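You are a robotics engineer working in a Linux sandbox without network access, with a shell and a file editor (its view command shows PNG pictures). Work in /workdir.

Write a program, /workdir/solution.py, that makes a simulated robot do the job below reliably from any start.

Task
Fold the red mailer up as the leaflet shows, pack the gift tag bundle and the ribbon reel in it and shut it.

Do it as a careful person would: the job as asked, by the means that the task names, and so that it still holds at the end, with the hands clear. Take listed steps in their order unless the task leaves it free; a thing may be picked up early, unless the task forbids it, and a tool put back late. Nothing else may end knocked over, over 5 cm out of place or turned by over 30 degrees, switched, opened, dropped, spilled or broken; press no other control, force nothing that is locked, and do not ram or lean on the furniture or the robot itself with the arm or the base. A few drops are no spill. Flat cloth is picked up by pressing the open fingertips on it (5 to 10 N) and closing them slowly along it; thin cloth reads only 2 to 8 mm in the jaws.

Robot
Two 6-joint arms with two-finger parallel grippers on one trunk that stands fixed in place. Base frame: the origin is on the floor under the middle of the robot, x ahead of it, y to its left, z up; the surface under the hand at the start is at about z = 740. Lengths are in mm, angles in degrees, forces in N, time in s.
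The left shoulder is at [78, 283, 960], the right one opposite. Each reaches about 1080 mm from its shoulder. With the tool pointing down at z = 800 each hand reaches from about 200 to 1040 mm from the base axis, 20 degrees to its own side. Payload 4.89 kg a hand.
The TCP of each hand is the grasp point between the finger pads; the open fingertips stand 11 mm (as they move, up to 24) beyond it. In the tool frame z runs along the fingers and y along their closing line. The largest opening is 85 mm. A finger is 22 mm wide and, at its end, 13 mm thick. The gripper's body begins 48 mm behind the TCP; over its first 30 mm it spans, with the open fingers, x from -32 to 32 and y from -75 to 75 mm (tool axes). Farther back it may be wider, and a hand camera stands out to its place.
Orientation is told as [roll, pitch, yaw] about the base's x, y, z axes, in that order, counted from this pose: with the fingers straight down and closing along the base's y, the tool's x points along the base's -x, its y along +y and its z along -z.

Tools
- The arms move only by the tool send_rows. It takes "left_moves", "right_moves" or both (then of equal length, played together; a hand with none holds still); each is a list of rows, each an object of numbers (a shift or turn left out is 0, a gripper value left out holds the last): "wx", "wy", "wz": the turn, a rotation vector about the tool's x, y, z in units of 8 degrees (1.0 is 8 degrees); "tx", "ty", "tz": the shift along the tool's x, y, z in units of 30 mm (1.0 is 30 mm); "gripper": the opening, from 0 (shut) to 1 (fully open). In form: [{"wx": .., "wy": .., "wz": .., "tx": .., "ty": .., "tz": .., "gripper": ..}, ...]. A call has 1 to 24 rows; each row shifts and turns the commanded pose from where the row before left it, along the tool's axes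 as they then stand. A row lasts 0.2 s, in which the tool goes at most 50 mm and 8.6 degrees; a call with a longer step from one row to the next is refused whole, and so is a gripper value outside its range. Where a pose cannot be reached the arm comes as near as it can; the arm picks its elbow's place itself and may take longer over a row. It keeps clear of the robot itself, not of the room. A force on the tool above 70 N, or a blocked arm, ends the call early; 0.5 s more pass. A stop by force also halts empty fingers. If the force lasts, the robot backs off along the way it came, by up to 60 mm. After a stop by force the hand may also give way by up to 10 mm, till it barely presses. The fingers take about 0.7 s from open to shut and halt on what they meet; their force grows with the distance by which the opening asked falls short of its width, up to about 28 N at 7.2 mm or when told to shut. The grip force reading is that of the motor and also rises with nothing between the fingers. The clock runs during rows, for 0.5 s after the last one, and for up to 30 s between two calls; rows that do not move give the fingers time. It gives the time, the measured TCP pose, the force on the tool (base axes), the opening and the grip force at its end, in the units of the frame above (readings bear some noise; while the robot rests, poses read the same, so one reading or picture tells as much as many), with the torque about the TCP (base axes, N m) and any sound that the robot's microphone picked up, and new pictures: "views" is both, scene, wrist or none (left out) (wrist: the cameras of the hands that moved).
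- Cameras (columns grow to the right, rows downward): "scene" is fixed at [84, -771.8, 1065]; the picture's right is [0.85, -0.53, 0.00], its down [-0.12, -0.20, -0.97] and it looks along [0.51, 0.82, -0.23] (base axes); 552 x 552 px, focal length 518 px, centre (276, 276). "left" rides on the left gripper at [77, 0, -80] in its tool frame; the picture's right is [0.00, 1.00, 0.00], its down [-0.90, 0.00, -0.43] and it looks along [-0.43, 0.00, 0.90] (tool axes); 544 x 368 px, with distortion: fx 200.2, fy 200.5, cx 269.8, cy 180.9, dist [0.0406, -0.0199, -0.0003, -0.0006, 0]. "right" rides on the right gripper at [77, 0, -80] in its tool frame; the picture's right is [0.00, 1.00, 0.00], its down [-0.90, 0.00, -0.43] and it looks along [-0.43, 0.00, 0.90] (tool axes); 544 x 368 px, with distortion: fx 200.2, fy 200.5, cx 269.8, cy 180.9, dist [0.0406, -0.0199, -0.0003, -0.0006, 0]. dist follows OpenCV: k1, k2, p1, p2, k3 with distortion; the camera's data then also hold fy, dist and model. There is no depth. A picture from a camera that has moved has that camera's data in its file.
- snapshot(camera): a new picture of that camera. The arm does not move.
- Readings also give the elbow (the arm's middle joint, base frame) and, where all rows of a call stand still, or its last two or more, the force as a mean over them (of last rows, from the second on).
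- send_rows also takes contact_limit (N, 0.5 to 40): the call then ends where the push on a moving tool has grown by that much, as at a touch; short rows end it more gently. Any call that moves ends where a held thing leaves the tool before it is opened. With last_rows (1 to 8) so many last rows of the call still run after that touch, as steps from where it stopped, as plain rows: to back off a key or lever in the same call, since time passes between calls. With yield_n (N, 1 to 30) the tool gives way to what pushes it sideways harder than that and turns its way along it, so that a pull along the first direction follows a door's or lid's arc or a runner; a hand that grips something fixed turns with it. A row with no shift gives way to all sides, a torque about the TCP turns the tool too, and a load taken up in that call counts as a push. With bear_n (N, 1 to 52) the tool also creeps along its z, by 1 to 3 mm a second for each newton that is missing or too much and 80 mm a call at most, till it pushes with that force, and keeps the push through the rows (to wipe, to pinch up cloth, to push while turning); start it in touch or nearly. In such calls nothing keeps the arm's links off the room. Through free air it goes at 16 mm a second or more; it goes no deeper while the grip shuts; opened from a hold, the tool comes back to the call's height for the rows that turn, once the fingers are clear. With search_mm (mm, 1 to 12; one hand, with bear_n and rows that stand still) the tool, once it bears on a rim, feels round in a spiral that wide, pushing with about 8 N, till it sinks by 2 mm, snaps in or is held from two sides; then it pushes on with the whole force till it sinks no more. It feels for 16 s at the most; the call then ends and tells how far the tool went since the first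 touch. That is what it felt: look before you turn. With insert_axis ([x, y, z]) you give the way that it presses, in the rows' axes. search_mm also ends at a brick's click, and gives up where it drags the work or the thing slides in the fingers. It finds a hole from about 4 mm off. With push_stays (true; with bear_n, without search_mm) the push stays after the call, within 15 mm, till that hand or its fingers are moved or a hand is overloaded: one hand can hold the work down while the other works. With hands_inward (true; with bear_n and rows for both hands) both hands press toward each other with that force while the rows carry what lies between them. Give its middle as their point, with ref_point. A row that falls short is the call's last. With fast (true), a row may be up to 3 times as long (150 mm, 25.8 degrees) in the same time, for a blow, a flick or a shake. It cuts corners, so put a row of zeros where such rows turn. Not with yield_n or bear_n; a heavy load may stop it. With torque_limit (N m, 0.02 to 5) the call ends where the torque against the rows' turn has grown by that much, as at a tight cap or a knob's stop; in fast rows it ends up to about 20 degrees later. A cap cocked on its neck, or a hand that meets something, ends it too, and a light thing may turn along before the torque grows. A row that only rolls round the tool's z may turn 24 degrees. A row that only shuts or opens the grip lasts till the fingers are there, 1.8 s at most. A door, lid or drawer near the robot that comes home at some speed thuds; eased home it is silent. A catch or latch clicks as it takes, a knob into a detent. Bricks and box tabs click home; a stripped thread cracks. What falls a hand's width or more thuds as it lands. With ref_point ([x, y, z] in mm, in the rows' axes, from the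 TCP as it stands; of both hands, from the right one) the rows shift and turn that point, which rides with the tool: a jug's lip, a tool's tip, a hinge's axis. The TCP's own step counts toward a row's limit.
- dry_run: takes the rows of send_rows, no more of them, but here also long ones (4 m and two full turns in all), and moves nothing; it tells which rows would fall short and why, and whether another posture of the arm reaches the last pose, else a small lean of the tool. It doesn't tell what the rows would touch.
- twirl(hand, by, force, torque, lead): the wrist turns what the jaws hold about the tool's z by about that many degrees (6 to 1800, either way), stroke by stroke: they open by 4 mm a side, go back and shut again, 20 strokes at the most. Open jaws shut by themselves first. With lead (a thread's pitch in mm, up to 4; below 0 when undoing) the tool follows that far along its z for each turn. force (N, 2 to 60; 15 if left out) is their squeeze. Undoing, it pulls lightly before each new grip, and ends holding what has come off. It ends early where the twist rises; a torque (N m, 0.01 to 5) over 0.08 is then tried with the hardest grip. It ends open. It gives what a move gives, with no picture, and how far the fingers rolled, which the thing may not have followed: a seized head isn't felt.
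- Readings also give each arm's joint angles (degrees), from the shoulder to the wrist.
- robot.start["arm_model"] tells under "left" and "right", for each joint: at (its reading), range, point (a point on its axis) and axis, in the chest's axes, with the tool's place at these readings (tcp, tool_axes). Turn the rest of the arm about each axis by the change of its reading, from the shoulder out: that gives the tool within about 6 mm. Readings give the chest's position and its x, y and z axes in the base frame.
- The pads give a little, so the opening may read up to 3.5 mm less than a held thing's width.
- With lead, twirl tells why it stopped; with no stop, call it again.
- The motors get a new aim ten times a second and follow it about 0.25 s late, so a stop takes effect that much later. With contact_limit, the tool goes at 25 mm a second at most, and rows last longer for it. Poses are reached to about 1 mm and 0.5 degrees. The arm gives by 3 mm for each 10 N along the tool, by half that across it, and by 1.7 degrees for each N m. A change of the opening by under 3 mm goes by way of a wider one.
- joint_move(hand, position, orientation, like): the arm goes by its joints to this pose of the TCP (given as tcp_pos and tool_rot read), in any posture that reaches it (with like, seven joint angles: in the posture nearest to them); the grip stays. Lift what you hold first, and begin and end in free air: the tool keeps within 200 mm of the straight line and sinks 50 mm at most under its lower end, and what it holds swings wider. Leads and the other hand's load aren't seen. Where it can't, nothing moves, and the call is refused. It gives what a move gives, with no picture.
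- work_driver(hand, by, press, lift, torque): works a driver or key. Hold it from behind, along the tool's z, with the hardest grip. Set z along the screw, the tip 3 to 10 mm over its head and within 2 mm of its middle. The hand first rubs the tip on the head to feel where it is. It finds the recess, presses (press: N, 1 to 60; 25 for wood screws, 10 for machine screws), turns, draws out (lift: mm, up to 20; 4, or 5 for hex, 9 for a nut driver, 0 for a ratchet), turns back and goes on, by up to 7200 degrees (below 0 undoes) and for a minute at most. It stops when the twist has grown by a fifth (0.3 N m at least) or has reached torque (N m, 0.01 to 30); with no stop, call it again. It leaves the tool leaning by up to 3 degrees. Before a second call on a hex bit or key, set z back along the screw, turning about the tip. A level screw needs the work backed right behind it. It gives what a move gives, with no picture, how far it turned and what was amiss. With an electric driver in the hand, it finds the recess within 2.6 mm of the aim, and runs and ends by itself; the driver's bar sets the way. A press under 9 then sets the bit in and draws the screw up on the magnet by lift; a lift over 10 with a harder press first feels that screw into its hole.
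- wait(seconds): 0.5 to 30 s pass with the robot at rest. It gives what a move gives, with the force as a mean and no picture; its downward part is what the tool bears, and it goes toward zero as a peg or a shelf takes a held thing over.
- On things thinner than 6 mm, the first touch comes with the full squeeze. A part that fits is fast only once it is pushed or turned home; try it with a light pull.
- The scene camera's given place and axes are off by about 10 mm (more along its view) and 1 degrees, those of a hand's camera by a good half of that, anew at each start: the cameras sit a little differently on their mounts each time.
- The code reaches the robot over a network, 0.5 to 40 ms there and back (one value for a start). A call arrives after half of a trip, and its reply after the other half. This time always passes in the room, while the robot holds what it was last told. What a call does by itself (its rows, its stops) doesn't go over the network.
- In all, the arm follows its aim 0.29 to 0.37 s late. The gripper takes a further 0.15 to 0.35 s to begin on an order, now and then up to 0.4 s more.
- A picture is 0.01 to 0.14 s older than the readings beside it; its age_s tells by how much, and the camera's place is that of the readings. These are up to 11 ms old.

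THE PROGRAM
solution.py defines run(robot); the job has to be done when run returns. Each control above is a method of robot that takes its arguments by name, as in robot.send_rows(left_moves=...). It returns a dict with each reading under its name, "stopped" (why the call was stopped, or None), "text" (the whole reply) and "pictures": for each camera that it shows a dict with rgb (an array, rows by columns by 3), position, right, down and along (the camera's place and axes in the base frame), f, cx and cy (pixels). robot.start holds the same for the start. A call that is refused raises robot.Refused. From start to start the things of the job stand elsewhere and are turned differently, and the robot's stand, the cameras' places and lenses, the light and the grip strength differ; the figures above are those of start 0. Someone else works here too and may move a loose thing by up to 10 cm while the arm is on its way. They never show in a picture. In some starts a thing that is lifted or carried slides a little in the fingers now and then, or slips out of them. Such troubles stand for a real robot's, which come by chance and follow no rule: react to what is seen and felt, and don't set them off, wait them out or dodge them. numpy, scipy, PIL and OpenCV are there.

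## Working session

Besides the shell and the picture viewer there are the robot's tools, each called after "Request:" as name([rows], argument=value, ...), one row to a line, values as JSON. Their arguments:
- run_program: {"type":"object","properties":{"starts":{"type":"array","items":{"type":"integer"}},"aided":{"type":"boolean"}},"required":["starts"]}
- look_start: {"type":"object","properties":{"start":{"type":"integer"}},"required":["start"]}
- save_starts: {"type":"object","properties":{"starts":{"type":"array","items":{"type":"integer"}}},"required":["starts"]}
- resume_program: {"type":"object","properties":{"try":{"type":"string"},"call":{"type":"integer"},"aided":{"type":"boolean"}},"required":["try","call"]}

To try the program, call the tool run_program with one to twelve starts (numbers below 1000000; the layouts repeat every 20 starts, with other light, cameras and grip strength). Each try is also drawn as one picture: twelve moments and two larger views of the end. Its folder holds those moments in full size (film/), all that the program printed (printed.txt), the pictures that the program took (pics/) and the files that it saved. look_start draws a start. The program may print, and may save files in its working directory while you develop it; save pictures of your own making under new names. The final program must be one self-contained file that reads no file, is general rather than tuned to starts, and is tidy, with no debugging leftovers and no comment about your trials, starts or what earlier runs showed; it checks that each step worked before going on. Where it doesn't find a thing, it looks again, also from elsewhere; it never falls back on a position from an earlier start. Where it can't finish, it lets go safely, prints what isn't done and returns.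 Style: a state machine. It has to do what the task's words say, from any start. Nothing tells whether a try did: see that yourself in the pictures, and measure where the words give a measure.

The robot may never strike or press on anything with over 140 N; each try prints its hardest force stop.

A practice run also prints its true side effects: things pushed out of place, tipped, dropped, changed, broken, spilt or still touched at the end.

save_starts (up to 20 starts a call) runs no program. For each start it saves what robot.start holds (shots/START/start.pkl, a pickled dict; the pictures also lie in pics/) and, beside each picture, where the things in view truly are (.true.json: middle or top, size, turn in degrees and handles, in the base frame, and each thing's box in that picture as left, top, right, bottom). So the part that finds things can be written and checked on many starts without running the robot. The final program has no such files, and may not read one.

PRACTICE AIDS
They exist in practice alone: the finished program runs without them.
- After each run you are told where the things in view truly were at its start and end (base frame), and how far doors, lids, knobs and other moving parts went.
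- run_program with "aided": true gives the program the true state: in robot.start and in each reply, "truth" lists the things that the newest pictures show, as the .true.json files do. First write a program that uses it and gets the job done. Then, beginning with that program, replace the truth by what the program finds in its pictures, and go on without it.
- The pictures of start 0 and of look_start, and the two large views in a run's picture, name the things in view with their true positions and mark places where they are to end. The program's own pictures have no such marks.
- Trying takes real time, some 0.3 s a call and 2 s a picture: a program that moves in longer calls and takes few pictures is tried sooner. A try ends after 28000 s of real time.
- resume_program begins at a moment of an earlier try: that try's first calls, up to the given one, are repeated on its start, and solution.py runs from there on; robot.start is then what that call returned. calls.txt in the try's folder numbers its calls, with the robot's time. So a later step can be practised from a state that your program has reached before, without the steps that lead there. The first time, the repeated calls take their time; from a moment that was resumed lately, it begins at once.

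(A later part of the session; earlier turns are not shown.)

```bash
cd /workdir; sed -n 400,811p src/d_job.py
```

```text
        return held

    def raise_panel(self, hand, frame, length, angle, then):
        """Raises a panel that stands at `angle` by its edge, and goes on through the points `then`."""
        if angle < 9 and not any(self.pry(hand, frame, length, bite) for bite in (3, 4.5, 4)):
            raise Trouble("the card's edge keeps slipping off the fingers")
        path = [pushing(frame, -(length - 0.5) * cos(a), max(3, length * sin(a) - 16)) for a in np.linspace(8, 65, 10)]
        path = [pushing(frame, -length - 5, 3), *path, *(pushing(frame, y, z) for y, z in then)]
        self.arms.go({hand: path}, step=10)

    def pinch(self, hand, pose, back=50):
        """Brings the open fingers astride a panel and shuts them on it."""
        self.approach(hand, pose, back)
        self.shut_on_card(hand)

    def shut_on_card(self, hand):
        self.arms.grip(hand, 0)
        if not 0.7 < self.arms.opening(hand) < 5:
            raise Trouble("the card is not between the fingers")

    def fold_front(self):
        m = self.mailer
        worker = "left" if sin(m["yaw"] - 90) > 0 else "right"
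        holder = OTHER[worker]
        side = "right" if m.to_local(vec(60, -420 * SIDE[holder], TABLE_Z))[0] > 0 else "left"
        s, way = SIDE[side], heading(side, 45)
        self.travel({holder: self.at((35 * s, 42, 5), camera=way, lean=30, toward=way, offset=(PAD_X, 0)),
                     worker: pushing(self.crease(-20 * s, -WALL_Y, 0), -WALL - 5, 45)})
        self.arms.press(holder, 30)
        self.confirm()
        self.expect({"front": m["front"]})
        frame = self.crease(-20 * s, -WALL_Y, 0)
        self.raise_panel(worker, frame, WALL, m["front"], OVER_THE_TOP)
        self.expect({"front": 80})
        self.arms.wait(12)
        self.arms.go({worker: [pushing(frame, 15, 38), pushing(frame, -25, 45)]}, step=15)
        self.inspect()

    def free_mailer(self):
        """Draws the mailer, with a steady pull, out from under the leaflet, which the other hand keeps in its place."""
        arms, m, foot = self.arms, self.mailer.but({"front": 86}), self.table.snag(self.mailer)
        keeper = "left" if 2 * foot["y"] > m["y"] else "right"
        puller, way = OTHER[keeper], -foot.axes[:, 1]
        s = 1 if m.to_local(vec(60, -420 * SIDE[puller], TABLE_Z))[0] > 0 else -1
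        stop = hand_pose(foot, (0, -2, 11), lean=20, toward=heading(keeper, 0), offset=(-PAD_X, 0))
        self.travel({keeper: [raised(stop, 35), stop]})
        self.pinch(puller, min((clasp(m, "front", (10 * s, -WALL_Y - 10), -90 + 20 * s, camera, 35) for camera in (1, -1)),
                               key=lambda pose: abs(twist(pose) - 180)))
        goal = arms.tip(puller) @ way + distance(self.freed(), self.mailer)
        self.mailer = self.freed()
        self.expect({"front": 80})
        for _ in range(120):
            pull, left = -arms.force(puller) @ way, goal - arms.tip(puller) @ way
            if left < 1 or arms.opening(puller) > 25:
                break
            stride = np.clip(0.4 * (42 - pull), -2, 12)
            arms.go({puller: shifted(arms.aim[puller], stride * way)}, step=4, hold=2 if pull < 35 else 15)
        arms.sync(puller)
        arms.go({puller: arms.pose(puller)._replace(opening=0)}, step=4)
        self.let_go(puller)
        views = self.overview()
        self.locate(views, self.doubted)
        self.map_table(views)

    def place(self):
        """Slides the mailer by its front wall to the work spot, where it faces the robot."""
        route = self.route()
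        hand = "left" if self.mailer.to_world((0, -WALL_Y, 0))[1] > 0 else "right"
        camera = 1 if wrap(self.mailer["yaw"] - FACING) < 0 else -1
        path = [clasp(stage.but({"front": 86}), "front", (0, -WALL_Y - 24), -90, camera) for stage in route]
        self.stand_aside(OTHER[hand])
        self.pinch(hand, path[0]._replace(opening=40))
        self.arms.go({hand: path}, step=20, spin=5)
        self.mailer = route[-1]
        self.let_go(hand, 40)
        self.inspect()

    def raise_wing(self):
        """Raises the right wing a little, as a handle by which to lift the lid."""
        length = WING_EDGE_X - WING_X
        self.travel({"left": self.at((-10, 165, 5), camera=180, lean=15, toward=180, offset=(PAD_X, 0)),
                     "right": pushing(self.crease(WING_X, 168, 90), -length - 5, 45)})
        self.arms.press("left", 30)
        self.confirm()
        angle = self.mailer["right wing"]
        self.expect({"right wing": 28})
        self.raise_panel("right", self.crease(WING_X, 168, 90), length, angle, ((-35, 18), (-45, 8), (-55, 8)))
        self.inspect()

    def behind_lid(self, x, radius, angle):
        """The right hand reaching in from the side, with the flat of its fingers on the outside of the lid."""
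        point = (x, WALL_Y + radius * cos(angle), radius * sin(angle))
        return self.at(point, camera=180 + min(angle, 90), lean=57, toward=0, offset=(PAD_X, 0))

    def lift_lid(self):
        """Lifts the lid and the back wall by the wing, far enough for the fingers to get under them."""
        def by_wing(angle, radius=31, opening=0):
            mailer = self.mailer.but({"back": angle, "lid": 0, "right wing": 52})
            return clasp(mailer, "right wing", (WING_X + radius, 163), 22, -1, opening)

        self.travel({"right": by_wing(0, 75, 46)})
        self.confirm()
        self.arms.go({"right": by_wing(0, opening=46)}, step=15, hold=2)
        self.shut_on_card("right")
        self.expect({"back": 40, "right wing": 22})
        self.arms.go({"right": [by_wing(angle) for angle in (*range(0, 81, 5), 80, 80, *range(75, 39, -5))]})
        self.arms.grip("right", 30)
        self.arms.go({"right": [by_wing(40, 75, 30), self.behind_lid(150, 105, 22)]})

    def fold_back(self):
        """Folds the back wall, with the lid on it, and then sets the front wall's crease harder."""
        self.travel({"left": self.at((-170, 0, 5), camera=180, lean=15, toward=180, opening=60, offset=(PAD_X, 0))})
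        self.arms.press("left", 30)
        if self.mailer["back"] < 30:
            self.lift_lid()
        else:
            self.travel({"right": self.behind_lid(150, 105, 22)})
        self.expect({"back": 87, "lid": 2})
        path = [self.behind_lid(66, np.interp(angle, (60, 100), (105, 78)), angle) for angle in (*range(22, 140, 10), 146)]
        self.arms.go({"right": path}, step=12)
        self.arms.wait(25)
        path = [self.behind_lid(66, 78, angle) for angle in (125, 105, 85, 65)] + [self.behind_lid(160, 78, 65)]
        self.arms.go({"right": path}, step=20)
        self.expect({"front": 86})
        frame = self.crease(15, -WALL_Y, 0)
        self.travel({"right": pushing(frame, -35, 35)})
        self.arms.go({"right": [pushing(frame, y, z) for y, z in OVER_THE_TOP]}, step=10)
        self.arms.wait(20)
        self.arms.go({"right": [pushing(frame, 15, 38), pushing(frame, -25, 45)]}, step=15)
        self.inspect()

    def hold_front(self, hand):
        """Takes the front wall near the hand's own end, which keeps both it and the mailer in place."""
        s = SIDE[hand]
        self.pinch(hand, clasp(self.mailer.but({"front": 86}), "front", (40 * s, -WALL_Y - 30), -90 + 28 * s, s, 35))

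    def sweep(self, hand, behind, aside, ahead):
        """Folds an upright panel inward. `behind` gives the hand's pose behind it for each angle."""
        start = shifted(behind(0), self.mailer.axes @ vec(0, ahead, 0))
        self.travel({hand: [shifted(start, self.mailer.axes @ vec(aside * SIDE[hand], 0, 10)), start]})
        if self.arms.move({hand: [behind(angle) for angle in range(0, 161, 10)]}, step=10, contact_limit=10):
            self.arms.go({hand: shifted(self.arms.aim[hand], self.mailer.axes @ vec(15 * SIDE[hand], 0, 0))}, step=8)
            raise Trouble("the panel caught on something")
        self.arms.wait(6)
        path = [behind(angle) for angle in (140, 115, 90, 70)]
        self.arms.go({hand: [*path, backed(path[-1], 60)]}, step=20)

    def behind_ear(self, hand, end, angle):
        """The shut fingers behind an ear that is folded by `angle`, leaning so that only their tips touch it."""
        def over(angles, values):
            return np.interp(angle, angles, values)

        radius, gap = 33 if end == "front" else over((40, 100), (33, 28)), 13.5
        x = SIDE[hand] * (EAR_X + radius * cos(angle) + gap * sin(angle))
        y = WALL_Y - radius * sin(angle) + gap * cos(angle)
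        if end == "front":
            return self.at((x, -y, 31), lean=19, toward=heading(hand, -15))
        way = heading(hand, -min(angle, 90))
        return self.at((x, y, over((20, 60), (12, 19))), camera=way, lean=over((40, 100), (42, 26)), toward=way)

    def stands_in(self, ear):
        return ear in self.swept and self.mailer[ear] > 65

    def fold_ears(self, hand):
        self.hold_front(OTHER[hand])
        for end, aside, ahead in (("back", 40, 22), ("front", 0, -18)):
            ear = f"{hand} {end} ear"
            if not self.stands_in(ear):
                self.expect({ear: 45})
                self.sweep(hand, partial(self.behind_ear, hand, end), aside, ahead)
                self.expect({ear: 88})
                self.swept.add(ear)
        self.let_go(OTHER[hand])
        self.expect({"front": 85, "back": 83})
        self.inspect()

    def crease_inner(self, hand):
        """Folds the inner wall right over onto the outer one, after which it stands about upright."""
        s, hinge = SIDE[hand], (TOP_X + INNER_X) / 2
        length, angle = EDGE_X - hinge, self.mailer[f"{hand} inner"]
        self.travel({hand: pushing(self.crease(s * hinge, -30, 90 * s), -length - 5, 45)})
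        self.confirm()
        frame = self.crease(s * hinge, -30, 90 * s)
        self.expect({f"{hand} inner": 88})
        self.raise_panel(hand, frame, length, angle, (*OVER_THE_TOP[:3], (34, 19), *[(38, 7)] * 9))
        self.arms.go({hand: [pushing(frame, y, z) for y, z in ((15, 32), (-20, 45), (-30, 75))]}, step=20)

    def lift_outer(self, hand):
        """Lifts the outer wall by the inner one, far enough for a finger to get under it."""
        s = SIDE[hand]

        def by_inner(angle, opening=0):
            mailer = self.mailer.but({f"{hand} outer": angle, f"{hand} top": 5, f"{hand} inner": 90 - 0.45 * angle})
            return clasp(mailer, f"{hand} inner", (s * (INNER_X + 25), -12), heading(hand, 0), -s, opening)

        self.travel({hand: [backed(by_inner(0, 36), 50), by_inner(0, 36)]}, self.passage(hand))
        self.shut_on_card(hand)
        self.expect({f"{hand} outer": 28, f"{hand} inner": 80})
        self.arms.go({hand: [by_inner(angle) for angle in (*range(5, 61, 5), *range(50, 24, -5))]})
        self.let_go(hand, 30, 45)

    def passage(self, hand):
        """How high a hand has to go on its way to its side wall: not at all if it is beside that already."""
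        x, y, z = self.mailer.to_local(self.arms.tip(hand))
        return TABLE_Z if SIDE[hand] * x > SIDE_X and z < 100 else self.ceiling()

    def astride(self, hand, x, z, lean, opening):
        """The fingers across a side wall, with the tip of the outer pad at (`x`, `z`)."""
        s = SIDE[hand]
        return self.at((s * x, -4, z), lean=lean, toward=heading(hand, 0), opening=opening, offset=(0, -s * opening / 2))

    def turn_side_in(self, hand):
        """Raises the outer wall with the outer pad, then brings the inner wall down with the other finger."""
        self.travel({hand: [self.astride(hand, 175, z, 38, WIDEST) for z in (70, 10)]}, self.passage(hand))
        self.expect({f"{hand} {panel}": 90 for panel in ("outer", "top", "inner")})
        path = [self.astride(hand, SIDE_X + 48 * cos(a) + sin(a), 48 * sin(a) - cos(a), 38, WIDEST) for a in range(20, 91, 10)]
        self.arms.go({hand: path}, step=10)
        self.arms.go({hand: self.astride(hand, SIDE_X + 1, 48, 38, 50)}, step=5, hold=3)
        stages = (48, 20, 46), (48, 8, 42), (44, 0, 38), (36, 0, 32), (30, 0, 24), (27, 0, 17), (26, 0, 10)
        self.arms.go({hand: [self.astride(hand, SIDE_X + 1, *stage) for stage in stages]}, step=3, spin=5, hold=3)

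    def click_tab(self, hand):
        """Presses on the wall's top with the palm, between loose fingers; tells whether its tab clicked home."""
        arms = self.arms

        def along(y, z, lean):
            return self.at((EAR_X * SIDE[hand], y, z), lean=lean, toward=-90, opening=10)

        arms.sounds = ""
        arms.go({hand: [along(-4, 26, 0), along(32, 26, 45), along(32, 21, 45)]}, spin=5, hold=2)
        arms.grip(OTHER[hand], 35)
        arms.go({hand: arms.aim[hand]._replace(opening=5)}, hold=6)
        for _ in range(12):
            if "click" in arms.sounds or arms.force(hand)[2] > 48:
                break
            arms.go({hand: raised(arms.aim[hand], -5 if arms.force(hand)[2] < 18 else -2.5)}, step=2.5, hold=3)
        arms.go({hand: along(32, 20, 45)._replace(opening=5)}, step=5)
        arms.grip(hand, 26)
        arms.go({hand: backed(arms.aim[hand], 70), OTHER[hand]: backed(arms.aim[OTHER[hand]], 50)})
        return "click" in arms.sounds

    def roll_side(self, hand):
        """Rolls a side wall over its two ears and locks it."""
        stood = self.mailer[f"{hand} outer"] > 80
        self.hold_front(OTHER[hand])
        if self.mailer[f"{hand} outer"] < 18:
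            if self.mailer[f"{hand} top"] + self.mailer[f"{hand} inner"] < 70:
                self.crease_inner(hand)
            self.lift_outer(hand)
        self.turn_side_in(hand)
        clicked = self.click_tab(hand)
        self.expect({"back": 83})
        self.inspect()
        if self.mailer[f"{hand} outer"] > 80 and (clicked or stood):
            self.locked.add(hand)
            self.mailer = self.mailer.but({f"{hand} {panel}": 90 for panel in ("outer", "top", "inner")})

    def on_outside(self, panel, y, angles):
        """Where the middle of a panel's outside is at `y` of the flat blank, with its creases at `angles`."""
        R, t = self.mailer.but(angles).frames()[panel]
        return self.mailer.to_local(R @ vec(0, y, 0) + t)

    def behind_wing(self, hand, angle):
        """The shut fingers behind a wing that is folded by `angle`."""
        radius, gap = 32, 12.7
        shift = vec(SIDE[hand] * (WING_X + radius * cos(angle) + gap * sin(angle)), gap * cos(angle) - radius * sin(angle), 0)
        way = heading(hand, -min(angle, 90))
        return self.at(self.on_outside("lid", 170, {}) + shift, camera=way, lean=25, toward=way)

    def fold_wing(self, hand):
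        holder = OTHER[hand]
        s = SIDE[holder]
        self.stand_aside(hand)
        self.pinch(holder, clasp(self.mailer, "lid", (38 * s, FLAP_Y - 12), 90 - 35 * s, s, 50), 70)
        self.expect({f"{hand} wing": 92})
        self.sweep(hand, partial(self.behind_wing, hand), 40, 15)
        self.let_go(holder, 40, 70)
        self.expect({"lid": self.mailer["lid"]})
        self.inspect()

    def hold_box(self):
        """Presses on the top of the left wall, clear of the lid's way."""
        if "left" not in self.arms.pressing:
            pose = self.at((-SIDE_X - 0.8, 0, 63), camera=180, lean=25, toward=180, opening=55, offset=(-6, 0))
            self.approach("left", pose, 30)
            self.arms.press("left", 22)
            if self.mailer.to_local(self.arms.tip("left"))[2] < 45:
                raise Trouble("the box is not under the fingers")

    def crease_flap(self):
        """Creases the flap only just to a right angle: the spring that is left in it keeps the lid shut."""
        def by_flap(share, opening=0):
            mailer = upright.but({"lid": upright["lid"] - 22 * share, "flap": 92 * share})
            return clasp(mailer, "flap", (0, FLAP_Y + 14), 90, -1, opening)

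        self.hold_box()
        upright = self.mailer
        self.travel({"right": [backed(by_flap(0, 50), 50), by_flap(0, 50)]})
        self.shut_on_card("right")
        self.expect({"lid": upright["lid"] - 8, "flap": 52})
        self.arms.go({"right": [by_flap(share) for share in np.linspace(0, 1, 13)]}, spin=5)
        self.arms.wait(4)
        self.arms.go({"right": [by_flap(share) for share in np.linspace(1, 0.55, 6)]}, spin=5)
        self.let_go("right", 30)

    def touching(self, panel, y, angles, edge):
        """The hand upright, with the front (1) or rear (-1) edge of its fingertips on the outside of a panel."""
        return self.at(self.on_outside(panel, y, {"back": 89, **angles}) + (12, 0, 0), opening=24, offset=(edge * PAD_X, 0))

    def lower_lid(self):
        self.hold_box()
        path = [self.touching("lid", FLAP_Y - 12, {"lid": angle}, 1) for angle in (-35, *range(-10, 71, 10))]
        self.travel({"right": path[0]})
        self.expect({"back": 89, "lid": 40, "flap": self.mailer["flap"]})
        self.arms.go({"right": path}, step=12, hold=10)
        self.arms.go({"right": [*path[:3:-1], raised(path[3], 30)]}, step=15)
        self.confirm(["lid"])

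    def tuck_flap(self):
        """Bends the flap in with the fingertips and leads it down behind the front wall."""
        self.hold_box()
        stages = (38, 52), (44, 64), (48, 78), (50, 92), (53, 104), (58, 108), (64, 108), (70, 106)
        path = [self.touching("flap", FLAP_Y + 28, {"lid": lid, "flap": flap}, -1) for lid, flap in stages]
        self.travel({"right": raised(path[0], 25)})
        self.expect({"lid": 71, "flap": 101})
        self.arms.go({"right": path}, step=3, hold=3)
        self.arms.go({"right": shifted(path[-1], self.mailer.axes @ vec(0, -25, 8))}, hold=3)
        self.press_lid()

    def press_lid(self):
        """Pushes the back wall upright, which brings the flap up to the front wall, and presses the lid down."""
        self.hold_box()
        behind, upright = (self.at((10, WALL_Y + gap, 46), opening=24, offset=(PAD_X, 0)) for gap in (22, 0))
        self.travel({"right": behind})
        self.expect({"back": 90, "lid": 90, "flap": 90})
        self.arms.move({"right": upright}, step=3, hold=3, contact_limit=7)
        above, on = (self.at((10, -25, z), opening=36) for z in (110, 62))
        self.arms.go({"right": [behind, raised(behind, 65), above]}, step=20)
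        self.arms.go({"right": on}, step=6, hold=2)
        self.arms.feel("right", vec(0, 0, -7), limit=6)
        self.arms.wait(20)
        self.arms.go({"right": above}, step=6, hold=2)
        self.arms.wait(5)
        self.inspect()


# ------------------------------------------------------------------------------------------------ the state machine
MOST_TRIES = 5


class Job(Folder):
    def next_state(self):
        """The first step, in the leaflet's order, that is still to do by what was last seen; None at the end."""
        m = self.mailer
        if not self.table:
            return "survey",
        for name, frame in self.items.items():
            if not frame:
                return "seek", name
            if len(self.locked) < 2 and self.in_the_way(name):
                return "clear_away", name
        if m["front"] < 62:
            return "fold_front",
        if m["back"] < 30 and self.table.snag(m):
            return "free_mailer",
        if m["flap"] < 30 and (distance(m, self.work_spot()) > 30 or abs(wrap(m["yaw"] - FACING)) > 10):
            return "place",
        if m["back"] < 65:
            return ("raise_wing" if m["back"] < 30 and m["right wing"] < 16 else "fold_back"),
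        for hand in ("right", "left"):
            if hand not in self.locked and not all(self.stands_in(f"{hand} {end} ear") for end in ("back", "front")):
                return "fold_ears", hand
        for hand in ("right", "left"):
            if hand not in self.locked:
                return "roll_side", hand
        for name in ITEMS:
            if name not in self.packed:
                return "pack", name
        for hand in ("right", "left"):
            if m[f"{hand} wing"] < 75:
                return "fold_wing", hand
        if m["flap"] < 30:
            return "crease_flap",
        for state, least in (("lower_lid", 115), ("tuck_flap", 155), ("press_lid", 171)):
            if m["back"] + m["lid"] < least:
                return state,
        return None

    def step(self, name, *arguments):
        getattr(self, name)(*arguments)

    def recover(self):
        self.withdraw()
        if self.table:
            self.look_around()
            self.inspect()


def run(robot):
    job, tries = Job(robot), Counter()
    state = job.next_state()
    while state and tries[state] < MOST_TRIES:
        tries[state] += 1
        try:
            job.step(*state)
            state = job.next_state()
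        except (Trouble, robot.Refused) as trouble:
            print(f"{' '.join(state)}: {trouble}")
            state = ("recover",) if state != ("recover",) else state
        tries[("recover",)] *= state == ("recover",)
    job.withdraw()
    print(f"Not done: {' '.join(job.next_state() or state)} and the steps after it." if state else "The mailer is packed and shut.")
```

```bash
cd /workdir; cat src/b_vision.py; cat my/dev.py
```

```text
# ------------------------------------------------------------------------------------------------ seeing
MAX_SLANT = 1.65  # squared tangent of the widest angle at which the lens model is trusted
MAT = vec(150, 175, 135)


def balanced(rgb):
    """The picture with its brightness and colour cast set so that the green mat has the colour MAT."""
    rgb = np.asarray(rgb, np.float32)
    green = 2 * rgb[..., 1] / (rgb[..., 0] + rgb[..., 2] + 1)
    mat = rgb[(green > 1.07) & (green < 1.25) & (rgb.min(-1) > 70)]
    return rgb * (MAT / np.median(mat, 0)).astype(np.float32) if len(mat) > 3000 else rgb


class View:
    """A hand camera's picture. `mount` (3 shifts in mm, 3 turns in degrees) corrects the camera's given pose."""

    def __init__(self, hand, picture, mount):
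        self.hand, self.picture = hand, picture
        self.rgb = balanced(picture["rgb"])
        self.signs = signs(self.rgb[::2, ::2])
        self.remount(mount)

    def remount(self, mount):
        u, _, vt = np.linalg.svd(np.array([self.picture[key] for key in ("right", "down", "along")], float).T)
        self.position = vec(*self.picture["position"]) + u @ vt @ mount[:3]
        self.axes = u @ vt @ cv2.Rodrigues(np.radians(mount[3:]))[0]

    def project(self, points):
        """Pixels of base-frame points, and whether each is in the picture."""
        c = self.picture
        local = (np.asarray(points, float) - self.position) @ self.axes
        depth = np.maximum(local[..., 2], 1)
        x, y = local[..., 0] / depth, local[..., 1] / depth
        slant = x * x + y * y
        k1, k2, p1, p2, k3 = c.get("dist", np.zeros(5))
        r2 = np.minimum(slant, 2.2)
        radial = 1 + r2 * (k1 + r2 * (k2 + r2 * k3))
        u = c["f"] * (x * radial + 2 * p1 * x * y + p2 * (r2 + 2 * x * x)) + c["cx"]
        v = c.get("fy", c["f"]) * (y * radial + p1 * (r2 + 2 * y * y) + 2 * p2 * x * y) + c["cy"]
        rows, columns = self.rgb.shape[:2]
        seen = (slant < MAX_SLANT) & (u > 1) & (u < columns - 2) & (v > 1) & (v < rows - 2)
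        return np.stack([u, v], -1), seen

    def colours(self, pixels):
        return np.stack([map_coordinates(self.rgb[..., i], [pixels[..., 1], pixels[..., 0]], order=1, mode="nearest")
                         for i in range(3)], -1)

    def colours_at(self, points):
        pixels, seen = self.project(points)
        return self.colours(pixels), seen


def redness(rgb):
    return (rgb[..., 0] - rgb[..., 1]) / (rgb[..., 0] + rgb[..., 1] + 20)


def hue(rgb, red, blue, least=40):
    """Where red and blue, as shares of green, lie within the given bounds and green is at least `least`."""
    r, g, b = np.moveaxis(rgb, -1, 0)
    return (g > least) & (r > red[0] * g) & (r < red[1] * g) & (b > blue[0] * g) & (b < blue[1] * g)


def is_red(rgb):
    return (redness(rgb) > 0.26) & (rgb[..., 2] < 1.1 * rgb[..., 1] + 8)


def is_mat(rgb):
    return hue(rgb, (0.78, 0.92), (0.68, 0.86), 85)


def is_white(rgb):
    r, g, b = np.moveaxis(rgb, -1, 0)
    return hue(rgb, (0.8, 1.1), (0.75, 1.1), 130) & (r + b > 1.74 * g) & (b < 1.15 * r)


def is_kraft(rgb):
    return hue(rgb, (1.08, 1.5), (0.42, 0.72), 60)


def is_band(rgb):
    return hue(rgb, (0.3, 0.76), (0.45, 0.82))


def verdicts(rgb, test):
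    """1 where the colour passes the test, -1 where it does not, and 0 where it is dark grey, as the fingers are."""
    return np.where(test(rgb), 1, -1 * ((rgb.max(-1) > 90) | is_red(rgb))).astype(np.float32)


def signs(rgb):
    return np.where(is_red(rgb), 1, np.where(is_mat(rgb), -1, -0.5 * is_white(rgb)))


class Ground:
    """A level grid, on which pictures from several places are laid together."""

    def __init__(self, middle, reach, cell, z):
        self.corner, self.cell = vec(*middle) - reach, cell
        xs, ys = (np.arange(low, high, cell) for low, high in zip(self.corner, vec(*middle) + reach))
        self.points = np.stack([*np.meshgrid(xs, ys, indexing="ij"), np.full((len(xs), len(ys)), z)], -1)

    def votes(self, views, test):
        """Each view's verdicts on the cells that it sees steeply enough to be free of glare."""
        votes = []
        for view in views:
            rgb, seen = view.colours_at(self.points)
            ray = view.position - self.points
            votes.append(verdicts(rgb, test) * (seen & (ray[..., 2] > 0.6 * np.linalg.norm(ray, axis=-1))))
        return np.array(votes)

    def evidence(self, views, test):
        votes = self.votes(views, test)
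        return votes.sum(0) / np.maximum(np.abs(votes).sum(0), 1)

    def mask(self, outlines):
        mask = np.zeros(self.points.shape[:2], np.uint8)
        for outline in outlines:
            cells = (outline[:, :2] - self.corner)[:, ::-1] / self.cell
            cv2.fillPoly(mask, [np.round(cells * 8).astype(np.int32)], 1, shift=3)
        return mask

    def depth(self, mask):
        """How far each cell lies inside the mask, in mm."""
        return np.minimum(cv2.distanceTransform(mask.astype(np.uint8), cv2.DIST_L2, 5), 1e3) * self.cell


def find_shape(views, ground, parts, yaws, rim):
    """Where a flat shape best covers its colours. `parts`: colour test -> outlines; `rim`: their borders' width.

    Returns a score, which is 1 for a perfect match, and the shape's frame."""
    reach = max(np.linalg.norm(outline[:, :2], axis=1).max() for part in parts.values() for outline in part) + rim
    stencil = Ground((0, 0), (np.ceil(reach / ground.cell) + 1e-3) * ground.cell, ground.cell, 0)
    stencil.corner = np.round(stencil.corner / ground.cell) * ground.cell
    layers = {test: cv2.GaussianBlur(ground.evidence(views, test), (0, 0), 0.7) for test in parts}
    best = (-1, None)
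    for yaw in yaws:
        score = 0
        for test, outlines in parts.items():
            shape = stencil.mask([outline @ turn("z", yaw).T for outline in outlines]) > 0
            inner, outer = shape & (stencil.depth(shape) <= rim), ~shape & (stencil.depth(~shape) <= rim)
            kernel = (shape / shape.sum() + inner / inner.sum() - 2 * outer / outer.sum()) / 4 / len(parts)
            score += cv2.filter2D(layers[test], -1, kernel.astype(np.float32), borderType=cv2.BORDER_CONSTANT)
        cell = np.unravel_index(score.argmax(), score.shape)
        if score[cell] > best[0]:
            best = (score[cell], Mailer(*ground.points[cell][:2], TABLE_Z, yaw))
    return best


def polygon(*corners):
    return np.array([(x, y, 0.0) for x, y in corners])


# hold: where along its length (Y) it is taken; lean: how far the hand then leans toward the robot;
# least: the lowest score of its parts that counts as a find.
Item = namedtuple("Item", "title width length height hold lean least parts")
ITEMS = {
    "reel": Item("ribbon reel", 52, 52, 18, 0, 12, 0.6,
                 {is_white: [polygon(*((26 * cos(a), 26 * sin(a)) for a in range(0, 360, 15)))]}),
    "bundle": Item("gift tag bundle", 44, 80, 16, -18, 0, 0.4,
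                   {is_band: [polygon((-22, -26), (22, -26), (22, 10), (-22, 10))],
                    is_kraft: [polygon((-22, -40), (22, -40), (22, -26), (-22, -26)),
                               polygon((-22, 10), (22, 10), (22, 30), (12, 40), (-12, 40), (-22, 30))]}),
}
WHOLE_TABLE = (620, 0), vec(440, 640)


def find_blank(views):
    """The flat blank's rough pose, or None."""
    parts = {is_red: list(Mailer(0, 0, 0, 0).outlines().values())}
    score, blank = find_shape(views, Ground(*WHOLE_TABLE, 4, TABLE_Z), parts, range(-180, 180, 4), 16)
    return blank if score > 0.5 else None


def find_item(views, name, area=WHOLE_TABLE, cell=3.0):
    """The frame of an item that lies flat, with its Y along the item and away from the robot, or None."""
    item = ITEMS[name]
    yaws = [FACING] if item.width == item.length else np.arange(-180, 180, 3 * cell)
    score, frame = find_shape(views, Ground(*area, cell, TABLE_Z + item.height), item.parts, yaws, 9)
    return frame.but({"yaw": FACING + wrap(2 * (frame["yaw"] - FACING)) / 2}) if score > item.least else None


def footprint(name, frame):
    x, y = ITEMS[name].width / 2, ITEMS[name].length / 2
    return frame.to_world(polygon((-x, -y), (x, -y), (x, y), (-x, y)))


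def front_line(ground, mask):
    """The two ends of the longest straight piece of the mask's border toward the robot, or None."""
    columns = np.flatnonzero(mask.sum(0) > 3)
    if len(columns) < 25:
        return None
    x, y, _ = ground.points[mask.argmax(0)[columns], columns].T
    offsets = x - np.linspace(-0.4, 0.4, 81)[:, None] * y
    fellows = (np.abs(offsets[:, :, None] - offsets[:, None]) < ground.cell).reshape(-1, len(x))
    on_line = np.flatnonzero(fellows[fellows.sum(1).argmax()])
    on_line = max(np.split(on_line, np.flatnonzero(np.diff(y[on_line]) > 90) + 1), key=len)
    ends = y[on_line][[0, -1]]
    return polygon(*zip(np.polyval(np.polyfit(y[on_line], x[on_line], 1), ends) - ground.cell / 2, ends))


class Table:
    """The green mat: how much room each place on it has, its front edge, and the foot of the leaflet."""

    def __init__(self, views, things):
        self.ground = ground = Ground(*WHOLE_TABLE, 4, TABLE_Z)
        x, y, _ = np.moveaxis(ground.points, -1, 0)
        mat = ground.depth((ground.votes(views, is_mat) > 0).any(0)) > 6
        middle = np.flatnonzero(mat.any(0) & (np.abs(y[0]) < 350))
        if not len(middle):
            raise Trouble("the mat was not found")
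        self.edge = float(np.percentile(x[mat.argmax(0)[middle], 0], 25)) - 6
        loose = (ground.depth(ground.mask(things) == 0) < 25) & (x > self.edge)
        self.room = ground.depth(mat | loose)
        white = (ground.evidence(views, is_white) > 0) & ~mat
        self.foot = front_line(ground, white & (x > self.edge + 200) & (x < self.edge + 600) & (np.abs(y) < 440))
        self.back = self.edge + 500 if self.foot is None else self.foot[:, 0].min()

    def snag(self, mailer):
        """A frame on the leaflet's foot where that stands on the mailer or touches it, or None."""
        if self.foot is None:
            return None
        line = np.linspace(*self.foot, 100)
        gaps = self.ground.depth(self.ground.mask(mailer.outlines().values()) == 0)
        near = gaps[tuple(np.round((line[:, :2] - self.ground.corner) / self.ground.cell).astype(int).T)] < 7
        x, y, _ = self.foot[0] - self.foot[1]
        return Mailer(*line[near].mean(0)[:2], TABLE_Z, np.degrees(np.arctan2(y, x))) if near.any() else None


def edge_table():
    """Points along the panels' outlines in the flat blank: panel name, point and outward normal of each."""
    names, points, normals = [], [], []
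    for name, (_, _, _, outline) in PANELS.items():
        corners = np.array([(x, y, CARD / 2) for x, y in outline])
        sense = np.sign(cv2.contourArea(corners[:, :2].astype(np.float32), oriented=True))
        for a, b in zip(corners, np.roll(corners, -1, 0)):
            length = np.linalg.norm(b - a)
            count = int(length / 4)
            for along in (np.arange(count) + 0.5) / max(count, 1):
                point = a + (b - a) * along
                if not (abs(point[0]) > EDGE_X - 1 and abs(point[1]) < 12):
                    names.append(name)
                    points.append(point)
                    normals.append(sense * np.cross(b - a, (0, 0, 1)) / length)
    return np.array(names), np.array(points), np.array(normals)


EDGE_PANELS, EDGE_POINTS, EDGE_NORMALS = edge_table()
EDGES_OF = {name: np.flatnonzero(EDGE_PANELS == name) for name in PANELS}


def edges(mailer):
    """The outline points in the base frame, with their outward normals and their panels' normals."""
    points, outward, faces = np.empty((3, *EDGE_POINTS.shape))
    for name, (R, t) in mailer.frames().items():
        own = EDGES_OF[name]
        points[own], outward[own], faces[own] = EDGE_POINTS[own] @ R.T + t, EDGE_NORMALS[own] @ R.T, R[:, 2]
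    return points, outward, faces


DENSE_OUTLINES = {name: np.concatenate([np.linspace(a, b, int(np.linalg.norm(b - a) / 40) + 1, endpoint=False)
                                        for a, b in zip(outline, np.roll(outline, -1, 0))])
                  for name, outline in Mailer(0, 0, 0, 0).outlines().items()}
OUTLINE_ENDS = np.cumsum([len(outline) for outline in DENSE_OUTLINES.values()])[:-1]


def silhouettes(views, mailer, shrink=1):
    """The mailer's mask in each view, `shrink` times smaller than the picture."""
    points = np.concatenate([DENSE_OUTLINES[name] @ R.T + t for name, (R, t) in mailer.frames().items()])
    for view in views:
        mask = np.zeros(view.rgb[::shrink, ::shrink].shape[:2], np.uint8)
        pixels = np.round(np.clip(view.project(points)[0], -2000, 2000) * 8 / shrink).astype(np.int32)
        for outline in np.split(pixels, OUTLINE_ENDS):
            cv2.fillPoly(mask, [outline], 1, shift=3)
        yield mask


def covered(views, mailer):
    """For each pixel that the mailer would cover: 1 if it is red, -1 if it is mat, and less for other colours."""
    return np.concatenate([view.signs[mask > 0] for view, mask in zip(views, silhouettes(views, mailer, 2))])


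def red_share(views, mailer):
    inside = covered(views, mailer)
    return (inside == 1).sum() / ((np.abs(inside) == 1).sum() + 100)


def stray_share(views, mailer):
    """How much of the red on and around the mailer lies outside its silhouette."""
    near = stray = 0
    for view, mask in zip(views, silhouettes(views, mailer, 2)):
        gaps = cv2.distanceTransform(1 - mask, cv2.DIST_L2, 3)[view.signs == 1]
        near, stray = near + (gaps < 20).sum(), stray + ((gaps > 2) & (gaps < 20)).sum()
    return stray / max(near, 1)


def search_mailer(views, mailer, creases=()):
    """Looks for a pose, and angles of `creases`, that explain the red in the pictures clearly better than `mailer`."""
    area = np.abs(covered(views, mailer)).sum()

    def best_of(first, others, margin=0.0):
        candidates = [first, *others]
        scores = [covered(views, candidate).sum() for candidate in candidates]
        return candidates[np.argmax(scores)] if max(scores) > scores[0] + margin * area else first

    def refolded(best):
        for name in list(creases) * 2:
            best = best_of(best, [best.but({name: angle}) for angle in range(0, 97, 6)], 0.007)
        return best

    shifts = range(-100, 101, 50)
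    moved = best_of(mailer, [mailer.but({"x": mailer["x"] + x, "y": mailer["y"] + y}) for x in shifts for y in shifts])
    for size in (24, 24, 24, 12, 12, 12, 6, 6, 6, 3, 3):
        for key, step in (("x", size), ("y", size), ("yaw", size / 2)):
            moved = best_of(moved, [moved.but({key: moved[key] + way * step}) for way in (-1, 1)])
    return best_of(refolded(mailer), [refolded(moved)], 0.06)


Match = namedtuple("Match", "index lift pixel normal")


def match_edges(view, mailer, reach):
    """Pairs points of the mailer's silhouette with the red border seen within `reach` pixels of each."""
    points, outward, faces = edges(mailer)
    lift = np.sign(((view.position - points) * faces).sum(1))[:, None] * CARD / 2
    points = points + lift * faces
    pixel, seen = view.project(points)
    tangent = view.project(points + np.cross(faces, outward))[0] - pixel
    normal = tangent[:, ::-1] * (1, -1) / (np.linalg.norm(tangent, axis=1)[:, None] + 1e-9)
    normal *= np.sign(((view.project(points + outward)[0] - pixel) * normal).sum(1))[:, None]
    mask, = silhouettes([view], mailer)

    def covered(offset):
        return map_coordinates(mask, (pixel + offset * normal).T[::-1], order=0, mode="nearest") > 0

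    index = np.flatnonzero(seen & covered(-3) & ~covered(2) & ~covered(4))
    steps = np.arange(-reach - 3, reach + 3.1, 0.5)
    rgb = view.colours(pixel[index, None] + steps[:, None] * normal[index, None])
    red, each = rgb[..., 0] - rgb[..., 1], np.arange(len(index))
    drop = (red[:, 4:-8] - red[:, 8:-4]) * (is_red(rgb[:, :-12]) & (redness(rgb[:, 12:]) < 0.1))
    at = (drop * (1 - 0.4 * np.abs(steps[6:-6]) / reach)).argmax(1) + 6
    inside, outside = red[each, at - 6], red[each, at + 6]
    share = sum(red[each, at + k] - outside for k in range(-5, 6)) / np.maximum(inside - outside, 1)
    found = pixel[index] + (steps[at] + (share - 5.5) / 2)[:, None] * normal[index]
    good = (drop[each, at - 6] > 15) & (rgb[each, at + 6, 1] > 1.25 * rgb[each, at - 6, 1] + 8)
    return Match(index[good], lift[index[good]], found[good], normal[index[good]])


def fit_mailer(views, mailer, spread, mounts=None, reaches=(14, 10, 7, 5, 4, 3, 3)):
    """Fits the values named in `spread` (name -> how far it may be off) to the pictures, and `mounts` if given.

    Returns the fitted mailer and the number of edge points that agree with it."""
    keys, hands = list(spread), list(mounts or ())
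    start = np.concatenate([[mailer[key] for key in keys], *(mounts[hand] for hand in hands)])
    prior = 1 / np.concatenate([list(spread.values()), [6, 6, 6, 0.7, 0.7, 0.7] * len(hands)])

    def apply(values):
        for hand, mount in zip(hands, values[len(keys):].reshape(-1, 6)):
            mounts[hand] = mount.copy()
        for view in views if hands else ():
            view.remount(mounts[view.hand])
        return mailer.but(dict(zip(keys, values)))

    def errors(values):
        points, _, faces = edges(apply(values))
        return np.concatenate([((view.project(points[m.index] + m.lift * faces[m.index])[0] - m.pixel) * m.normal).sum(1)
                               for view, m in zip(views, matches)])

    values = start.copy()
    for reach in reaches:
        matches = [match_edges(view, apply(values), reach) for view in views]
        error = errors(values)
        slope = np.stack([(errors(values + 0.01 * unit) - error) / 0.01 for unit in np.eye(len(values))], 1)
        step = np.zeros(len(values))
        for _ in range(8):
            weight = 1 / (1 + ((error + slope @ step) / (reach / 4)) ** 2)
            step = -np.linalg.solve(slope.T @ (slope * weight[:, None]) + np.diag(prior ** 2),
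                                    slope.T @ (error * weight) + prior ** 2 * (values - start))
        values = values + step
    agreeing = int((np.abs(errors(values)) < 1.2).sum())
    return apply(values), agreeing


# ================================================================= dev harness
import base64, pickle, sys, zlib, builtins, traceback, time as _time
_LINES = []


def note(*a): _LINES.append(' '.join(map(str, a)))


def print(*a): note('!!', *a); builtins.print(str(a[0])[:150])

np.set_printoptions(precision=1, suppress=True, linewidth=220)


def _ab(n):
    return ''.join(w[0] for w in n.split()).upper() if ' ' in n else n


_NAMES = {'front wall': 'front', 'back wall': 'back', 'lid': 'lid', 'tuck flap': 'flap'}
for _h in HANDS:
    _NAMES.update({f'{_h} front ear': f'{_h} front ear', f'{_h} back ear': f'{_h} back ear', f'{_h} outer wall': f'{_h} outer',
                   f'{_h} wall top': f'{_h} top', f'{_h} inner wall': f'{_h} inner', f'{_h} lid wing': f'{_h} wing'})


class Proxy:
    def __init__(s, robot, n=0):
        s.r, s.start, s.Refused, s.n = robot, robot.start, robot.Refused, n
        s.T, s.ang, s.shown, s.m, s.job, s.fresh = {}, {}, {}, None, None, set()
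        s.take(robot.start)

    def take(s, rd):
        s.fresh = set()
        for t in rd.get('truth') or []:
            n = t['name'].replace('red mailer ', '')
            s.T[n] = t
            s.fresh.add(n)
            if n in _NAMES: s.ang[_NAMES[n]] = t['now']
        if 'red mailer' in s.T:
            t = s.T['red mailer']
            x, y, yaw = *t['centre'][:2], t['yaw']
            A, B = [(0, 0)], [t['centre'][:2]]
            for n, p in (('front wall', (0, -WALL_Y)), ('back wall', (0, WALL_Y)), ('left outer wall', (-SIDE_X, 0)), ('right outer wall', (SIDE_X, 0))):
                if n in s.fresh: A.append(p); B.append(s.T[n]['pivot'][:2])
            R = turn('z', yaw)[:2, :2]
            x, y = (np.array(B) - np.array(A) @ R.T).mean(0)
            f = Mailer(x, y, TABLE_Z, yaw)
            for part, key, y0, z0 in (('lid', 'back', WALL_Y, .8), ('left back ear', 'back', WALL_Y, .8), ('right back ear', 'back', WALL_Y, .8), ('left front ear', 'front', -WALL_Y, .8), ('right front ear', 'front', -WALL_Y, .8)):
                if part in s.fresh and key + ' wall' not in s.fresh:
                    ax = vec(*s.T[part]['axis']) @ f.axes
                    q = f.to_local(s.T[part]['pivot'])
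                    if part == 'lid': s.ang[key] = np.degrees(np.arctan2(q[2] - z0, q[1] - y0))
                    else:
                        ax = ax * (1 if 'left' in part else -1)
                        s.ang[key] = np.degrees(np.arctan2(ax[2] * np.sign(y0), ax[1]))
                    s.fresh.add(key + ' wall')
            s.m = f.but(s.ang)

    def news(s):
        o = ''
        for k, v in s.ang.items():
            if abs(v - s.shown.get(k, 0)) > 1.5: o += f' {_ab(k)}={v:.0f}'; s.shown[k] = v
        for n, k in (('red mailer', 'M'), ('gift tag bundle', 'BUN'), ('ribbon reel', 'REEL'), ('mailer leaflet', 'LEAF')):
            if n in s.T:
                t = s.T[n]; v = np.array([*t['centre'], t['yaw'], t['tilt']])
                if np.abs(v - s.shown.get(k, 0)).max() > 1.1: o += f" {k}{v.astype(int).tolist()}"; s.shown[k] = v
        return o

    def __getattr__(s, name):
        def call(**k):
            rd = getattr(s.r, name)(**k)
            if name == 'dry_run': return rd
            s.n += 1; s.take(rd)
            f = sys._getframe(1); who = []
            while f and len(who) < 9:
                if f.f_code.co_name not in ('move', 'go', 'call', '<listcomp>', '<dictcomp>', 'run', 'picture', 'step', 'step_', '<module>', '<lambda>', '<genexpr>'): who.append(f.f_code.co_name)
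                if f.f_code.co_name in ('run', 'step_'): break
                f = f.f_back
            m = s.m or (s.job and s.job.mailer) or bench(0, 0)
            o = f"#{s.n} {rd.get('time', 0):.0f}s {'<'.join(who[:2])}"
            for h in HANDS:
                if name == 'wait' or f'{h}_moves' in k:
                    ax = Rotation.from_euler('xyz', rd[f'{h}_tool_rot'], degrees=True).as_matrix() @ DOWN
                    tip = m.to_local(tip_of(Pose(vec(*rd[f'{h}_tcp_pos']), ax, rd[f'{h}_opening'])))
                    F = vec(*rd.get(f'{h}_mean force', rd[f'{h}_force'])) @ m.axes
                    o += f" {h[0].upper()}({tip[0]:.0f},{tip[1]:.0f},{tip[2]:.1f})o{rd[f'{h}_opening']:.0f}"
                    if np.linalg.norm(F) > 1.3: o += f" F({F[0]:.1f},{F[1]:.1f},{F[2]:.1f})"
            if rd.get('stopped'): o += ' STOP' + ('' if 'changed by as much' in rd['stopped'] else ':' + rd['stopped'][:110])
            for l in rd['text'].split('\n'):
                if any(w in l for w in ('sound', 'short', 'heard', 'click')) and 'stopped' not in l: o += ' [' + l[:140] + ']'
            news = s.news()
            if name != 'snapshot' or news: note(o + news)
            return rd
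        return call


def diff(job):
    m, t = job.mailer, job.arms.robot.m
    if t is None: return f"est {m.origin} {m['yaw']:.1f} " + ' '.join(f'{_ab(k)}={m[k]:.0f}' for k in list(PANELS)[1:] if abs(m[k]) > 3)
    d = t.to_local(m.origin)
    return f"err({d[0]:.1f},{d[1]:.1f},{wrap(m['yaw'] - t['yaw']):.1f}) " + ' '.join(
        f'{_ab(k)}:{m[k]:.0f}/{t[k]:.0f}' for k in list(PANELS)[1:] if abs(m[k] - t[k]) > 4)


_locate, _step, _run, _init, _find_item = Job.locate, Job.step, run, Job.__init__, find_item
LOG, STATES, P = [], [], []


def locate(self, views, creases=()):
    p, before, r = self.arms.robot, self.mailer, None
    try:
        r = _locate(self, views, creases)
        return r
    finally:
        note(f'   locate #{p.n} moved {r and round(r, 1)} share {red_share(views, self.mailer):.2f} {stray_share(views, self.mailer):.2f}', diff(self))
        LOG.append(dict(n=p.n, before=before.state, after=self.mailer.state, truth=p.m and p.m.state, mounts=dict(self.mounts), creases=list(creases),
                        views=[(v.hand, dict(v.picture)) for v in views]))


def find_item(views, name, *a):
    f, t = _find_item(views, name, *a), P[0].T.get(ITEMS[name].title)
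    note(f'   find {name}', f and f.origin[:2], f and round(f['yaw']), 'err', f and t and (f.origin - t['centre'])[:2], f and t and name == 'bundle' and round(wrap(2 * (f['yaw'] - t['yaw'] + 90)) / 2))
    return f


def pack_job(job):
    t = job.table
    return dict(mounts=job.mounts, mailer=job.mailer and job.mailer.state, items={k: v and v.state for k, v in job.items.items()},
                table=t and (t.edge, t.back, np.minimum(t.room, 250).astype(np.uint8), t.foot),
                rest={k: v for k, v in job.__dict__.items() if k not in ('arms', 'mounts', 'mailer', 'items', 'table')})


def init(self, p):
    _init(self, p); p.job = self
    if SAVED:
        sv = pickle.loads(zlib.decompress(base64.b64decode(SAVED))); d = sv['job']; M = lambda s: s and Mailer(0, 0, 0, 0).but(s)
        self.__dict__.update(d['rest'], mounts=d['mounts'], mailer=M(d['mailer']), items={k: M(v) for k, v in d['items'].items()})
        if d['table']:
            t = self.table = Table.__new__(Table); t.edge, t.back, t.room, t.foot = (*d["table"], None)[:4]; t.room = t.room.astype(float); t.ground = Ground(*WHOLE_TABLE, 4, TABLE_Z)
        self.arms.aim = {h: Pose(*v) for h, v in sv['aim'].items()}; self.arms.pressing = sv['pressing']
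        p.n = sv['n']; p.ang = {**sv['ang'], **p.ang}; p.T = {**sv['T'], **p.T}; p.take(p.start); p.news()


class Halt(Exception): pass


def step_(job, *state):
    p = job.arms.robot
    STATES.append((' '.join(state), p.n, zlib.compress(pickle.dumps(dict(n=p.n, job=pack_job(job), aim={h: tuple(v) for h, v in job.arms.aim.items()},
                                                               pressing=set(job.arms.pressing), ang=dict(p.ang), T=dict(p.T))))))
    note(f'== {" ".join(state)} at call {p.n}')
    if state[0] == STOP: raise Halt
    _step(job, *state)
    if state[0] in ('survey', 'free_mailer'): note("   table", job.table.edge, job.table.foot is not None and job.table.foot[:, :2].round().tolist(), diff(job), job.mounts)


Job.locate, Job.step, Job.__init__ = locate, step_, init


def run(robot):
    p = Proxy(robot); P[:] = [p]
    for x in (_LINES, LOG, STATES): x.clear()
    try:
        HOOK(p) if 'HOOK' in globals() else None
        _run(p)
    except Halt:
        pass
    except Exception:
        print(traceback.format_exc()[-150:]); note(traceback.format_exc())
    pickle.dump(STATES, open('states.pkl', 'wb'))
    pickle.dump(LOG, open('log.pkl', 'wb'))
    if p.m: note('TRUE', ' '.join(f'{_ab(k)}={v:.0f}' for k, v in p.ang.items() if abs(v) > 1))
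    open('log.txt', 'w').write('\n'.join(_LINES) + '\n')
```

```bash
cd /workdir; cat S2 L; ./S2 057; grep -n "== " runs/057_start64*/log.txt | tail -20
```

```text
#!/bin/bash
# S2 RUN: troubles, repeated states and end state for each start
for d in runs/${1}*; do echo "--- $d $(grep -E '^#' $d/log.txt | tail -1 | cut -d' ' -f1,2) repeats: $(grep '^==' $d/log.txt | sed -E 's/^== (.*) at call.*/\1/' | sort | uniq -d | tr '\n' ',')"; grep -B1 -E '^!!' $d/log.txt | grep -E '^(!!|#)' | grep -v withdraw | cut -c1-${2:-150} | head -${3:-8}; grep TRUE $d/log.txt; done
#!/bin/bash
# L RUN_startN [first call] [last call]: print part of the log
d=$(ls -d runs/${1}* | tail -1); awk -v a=${2:-0} -v b=${3:-99999} '{if (match($0,/^#[0-9]+/)) n=substr($0,2,RLENGTH-1)+0} n>=a && n<=b' $d/log.txt | cut -c1-200
--- runs/057_start61 #366 848s repeats: clear_away reel,
!! The mailer is packed and shut.
TRUE flap=90 lid=90 RW=93 LW=94 back=91 RBE=90 LBE=90 RO=90 RT=87 LO=90 LFE=89 RI=92 front=89 RFE=89 LT=88 LI=92
--- runs/057_start62 #342 806s repeats: 
!! The mailer is packed and shut.
TRUE RW=93 lid=92 flap=88 RBE=90 back=91 LW=98 LFE=90 RO=90 LBE=90 LI=93 RT=87 LT=87 front=86 RI=92 RFE=89 LO=90
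--- runs/057_start63 #335 797s repeats: 
!! The mailer is packed and shut.
TRUE LFE=89 RI=93 front=86 LT=85 LI=94 LO=90 RT=87 RBE=90 RO=90 RW=95 RFE=89 LBE=90 back=91 lid=91 flap=89 LW=92
--- runs/057_start64 #373 859s repeats: lower_lid,place,
!! Not done: lower_lid and the steps after it.
TRUE flap=67 lid=-67 RW=94 LW=94 LFE=90 back=90 front=91 RBE=89 LT=89 LO=90 LBE=89 LI=90 RFE=90 RO=90 RT=86 RI=93
--- runs/057_start66 #336 780s repeats: 
!! The mailer is packed and shut.
TRUE flap=88 lid=91 LW=95 RW=92 LFE=90 front=86 back=91 LBE=90 LO=90 RBE=90 LT=87 RFE=89 LI=92 RO=90 RT=85 RI=94
--- runs/057_start67 #337 816s repeats: 
!! The mailer is packed and shut.
TRUE RFE=89 RI=94 RT=86 flap=89 RO=90 front=86 RW=97 lid=91 RBE=90 LFE=90 LW=96 back=91 LO=90 LT=86 LBE=90 LI=93
--- runs/057_start68 #258 569s repeats: recover,roll_side right,
#194 462s travel<turn_side_in R(141,-4,64.5)o85 F(1.2,-0.1,-0.6) [right hand out of reach, approached as far as the arm can: row 15 (row 15: the arm w
!! roll_side right: the arm was stopped: right hand out of reach, approached as far as the arm can: row 15 (row 15: the arm would meet the robot's bod
#212 491s travel<turn_side_in R(142,-4,74.6)o85 [right hand out of reach, approached as far as the arm can: row 14 (row 14: the arm would meet the rob
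!! roll_side right: the arm was stopped: right hand out of reach, approached as far as the arm can: row 14 (row 14: the arm would meet the robot's bod
#230 520s travel<turn_side_in R(142,-4,71.9)o85 [right hand out of reach, approached as far as the arm can: row 14 (row 14: the arm would meet the rob
!! roll_side right: the arm was stopped: right hand out of reach, approached as far as the arm can: row 14 (row 14: the arm would meet the robot's bod
#248 550s travel<turn_side_in R(142,-1,67.7)o85 [right hand out of reach, approached as far as the arm can: row 15 (row 15: the arm would meet the rob
!! roll_side right: the arm was stopped: right hand out of reach, approached as far as the arm can: row 15 (row 15: the arm would meet the robot's bod
TRUE LBE=84 LT=1 back=80 RI=79 RT=32 LFE=92 RO=50 front=86 RFE=89 RBE=86 RW=23
--- runs/057_start69 #332 798s repeats: 
!! The mailer is packed and shut.
TRUE LI=93 LFE=90 LT=86 LO=90 RI=94 LBE=90 RT=85 RBE=90 front=86 RW=95 RO=90 back=91 RFE=89 lid=91 flap=88 LW=95
--- runs/057_start90 #340 820s repeats: 
!! The mailer is packed and shut.
TRUE LFE=89 RW=93 flap=88 front=86 lid=91 LT=87 LO=90 LI=92 RBE=90 back=92 LW=96 RFE=89 RO=90 RT=86 RI=93 LBE=90
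--- runs/057_start92 #374 878s repeats: place,roll_side left,
#216 521s travel<inspect L(-58,29,254.5)o85 R(43,-71,251.4)o85 F(0.2,-0.3,1.3) STOP:stopped in row 9 (left hand): the force on the tool passed its lim
!! roll_side left: the arm was stopped: stopped in row 9 (left hand): the force on the tool passed its limit at 84 N (the readings are from after the 
!! The mailer is packed and shut.
TRUE flap=88 RFE=89 RI=95 lid=91 RT=84 RW=93 RO=90 LW=94 front=86 back=91 RBE=90 LBE=90 LO=90 LT=90 LI=90 LFE=90
--- runs/057_start94 #327 771s repeats: 
!! The mailer is packed and shut.
TRUE RFE=89 RT=85 RI=94 RO=90 front=86 RBE=90 LW=89 back=91 LFE=90 LBE=90 RW=96 LO=90 LI=93 LT=87 lid=90 flap=89
--- runs/057_start98 #318 766s repeats: 
!! The mailer is packed and shut.
TRUE RW=96 RBE=90 lid=91 flap=88 RT=85 RI=95 RO=90 LI=93 back=91 LT=86 LFE=90 front=86 LO=90 LBE=90 LW=94 RFE=89
9:== fold_front at call 12
25:== place at call 29
38:== raise_wing at call 43
52:== fold_back at call 58
75:== fold_ears right at call 82
93:== fold_ears left at call 101
111:== roll_side right at call 120
155:== roll_side left at call 166
197:== pack reel at call 210
227:== place at call 240
239:== pack bundle at call 253
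257:== fold_wing right at call 271
273:== fold_wing left at call 288
288:== crease_flap at call 304
301:== lower_lid at call 317
307:== tuck_flap at call 323
324:== lower_lid at call 340
334:== lower_lid at call 351
340:== lower_lid at call 357
346:== lower_lid at call 363
```

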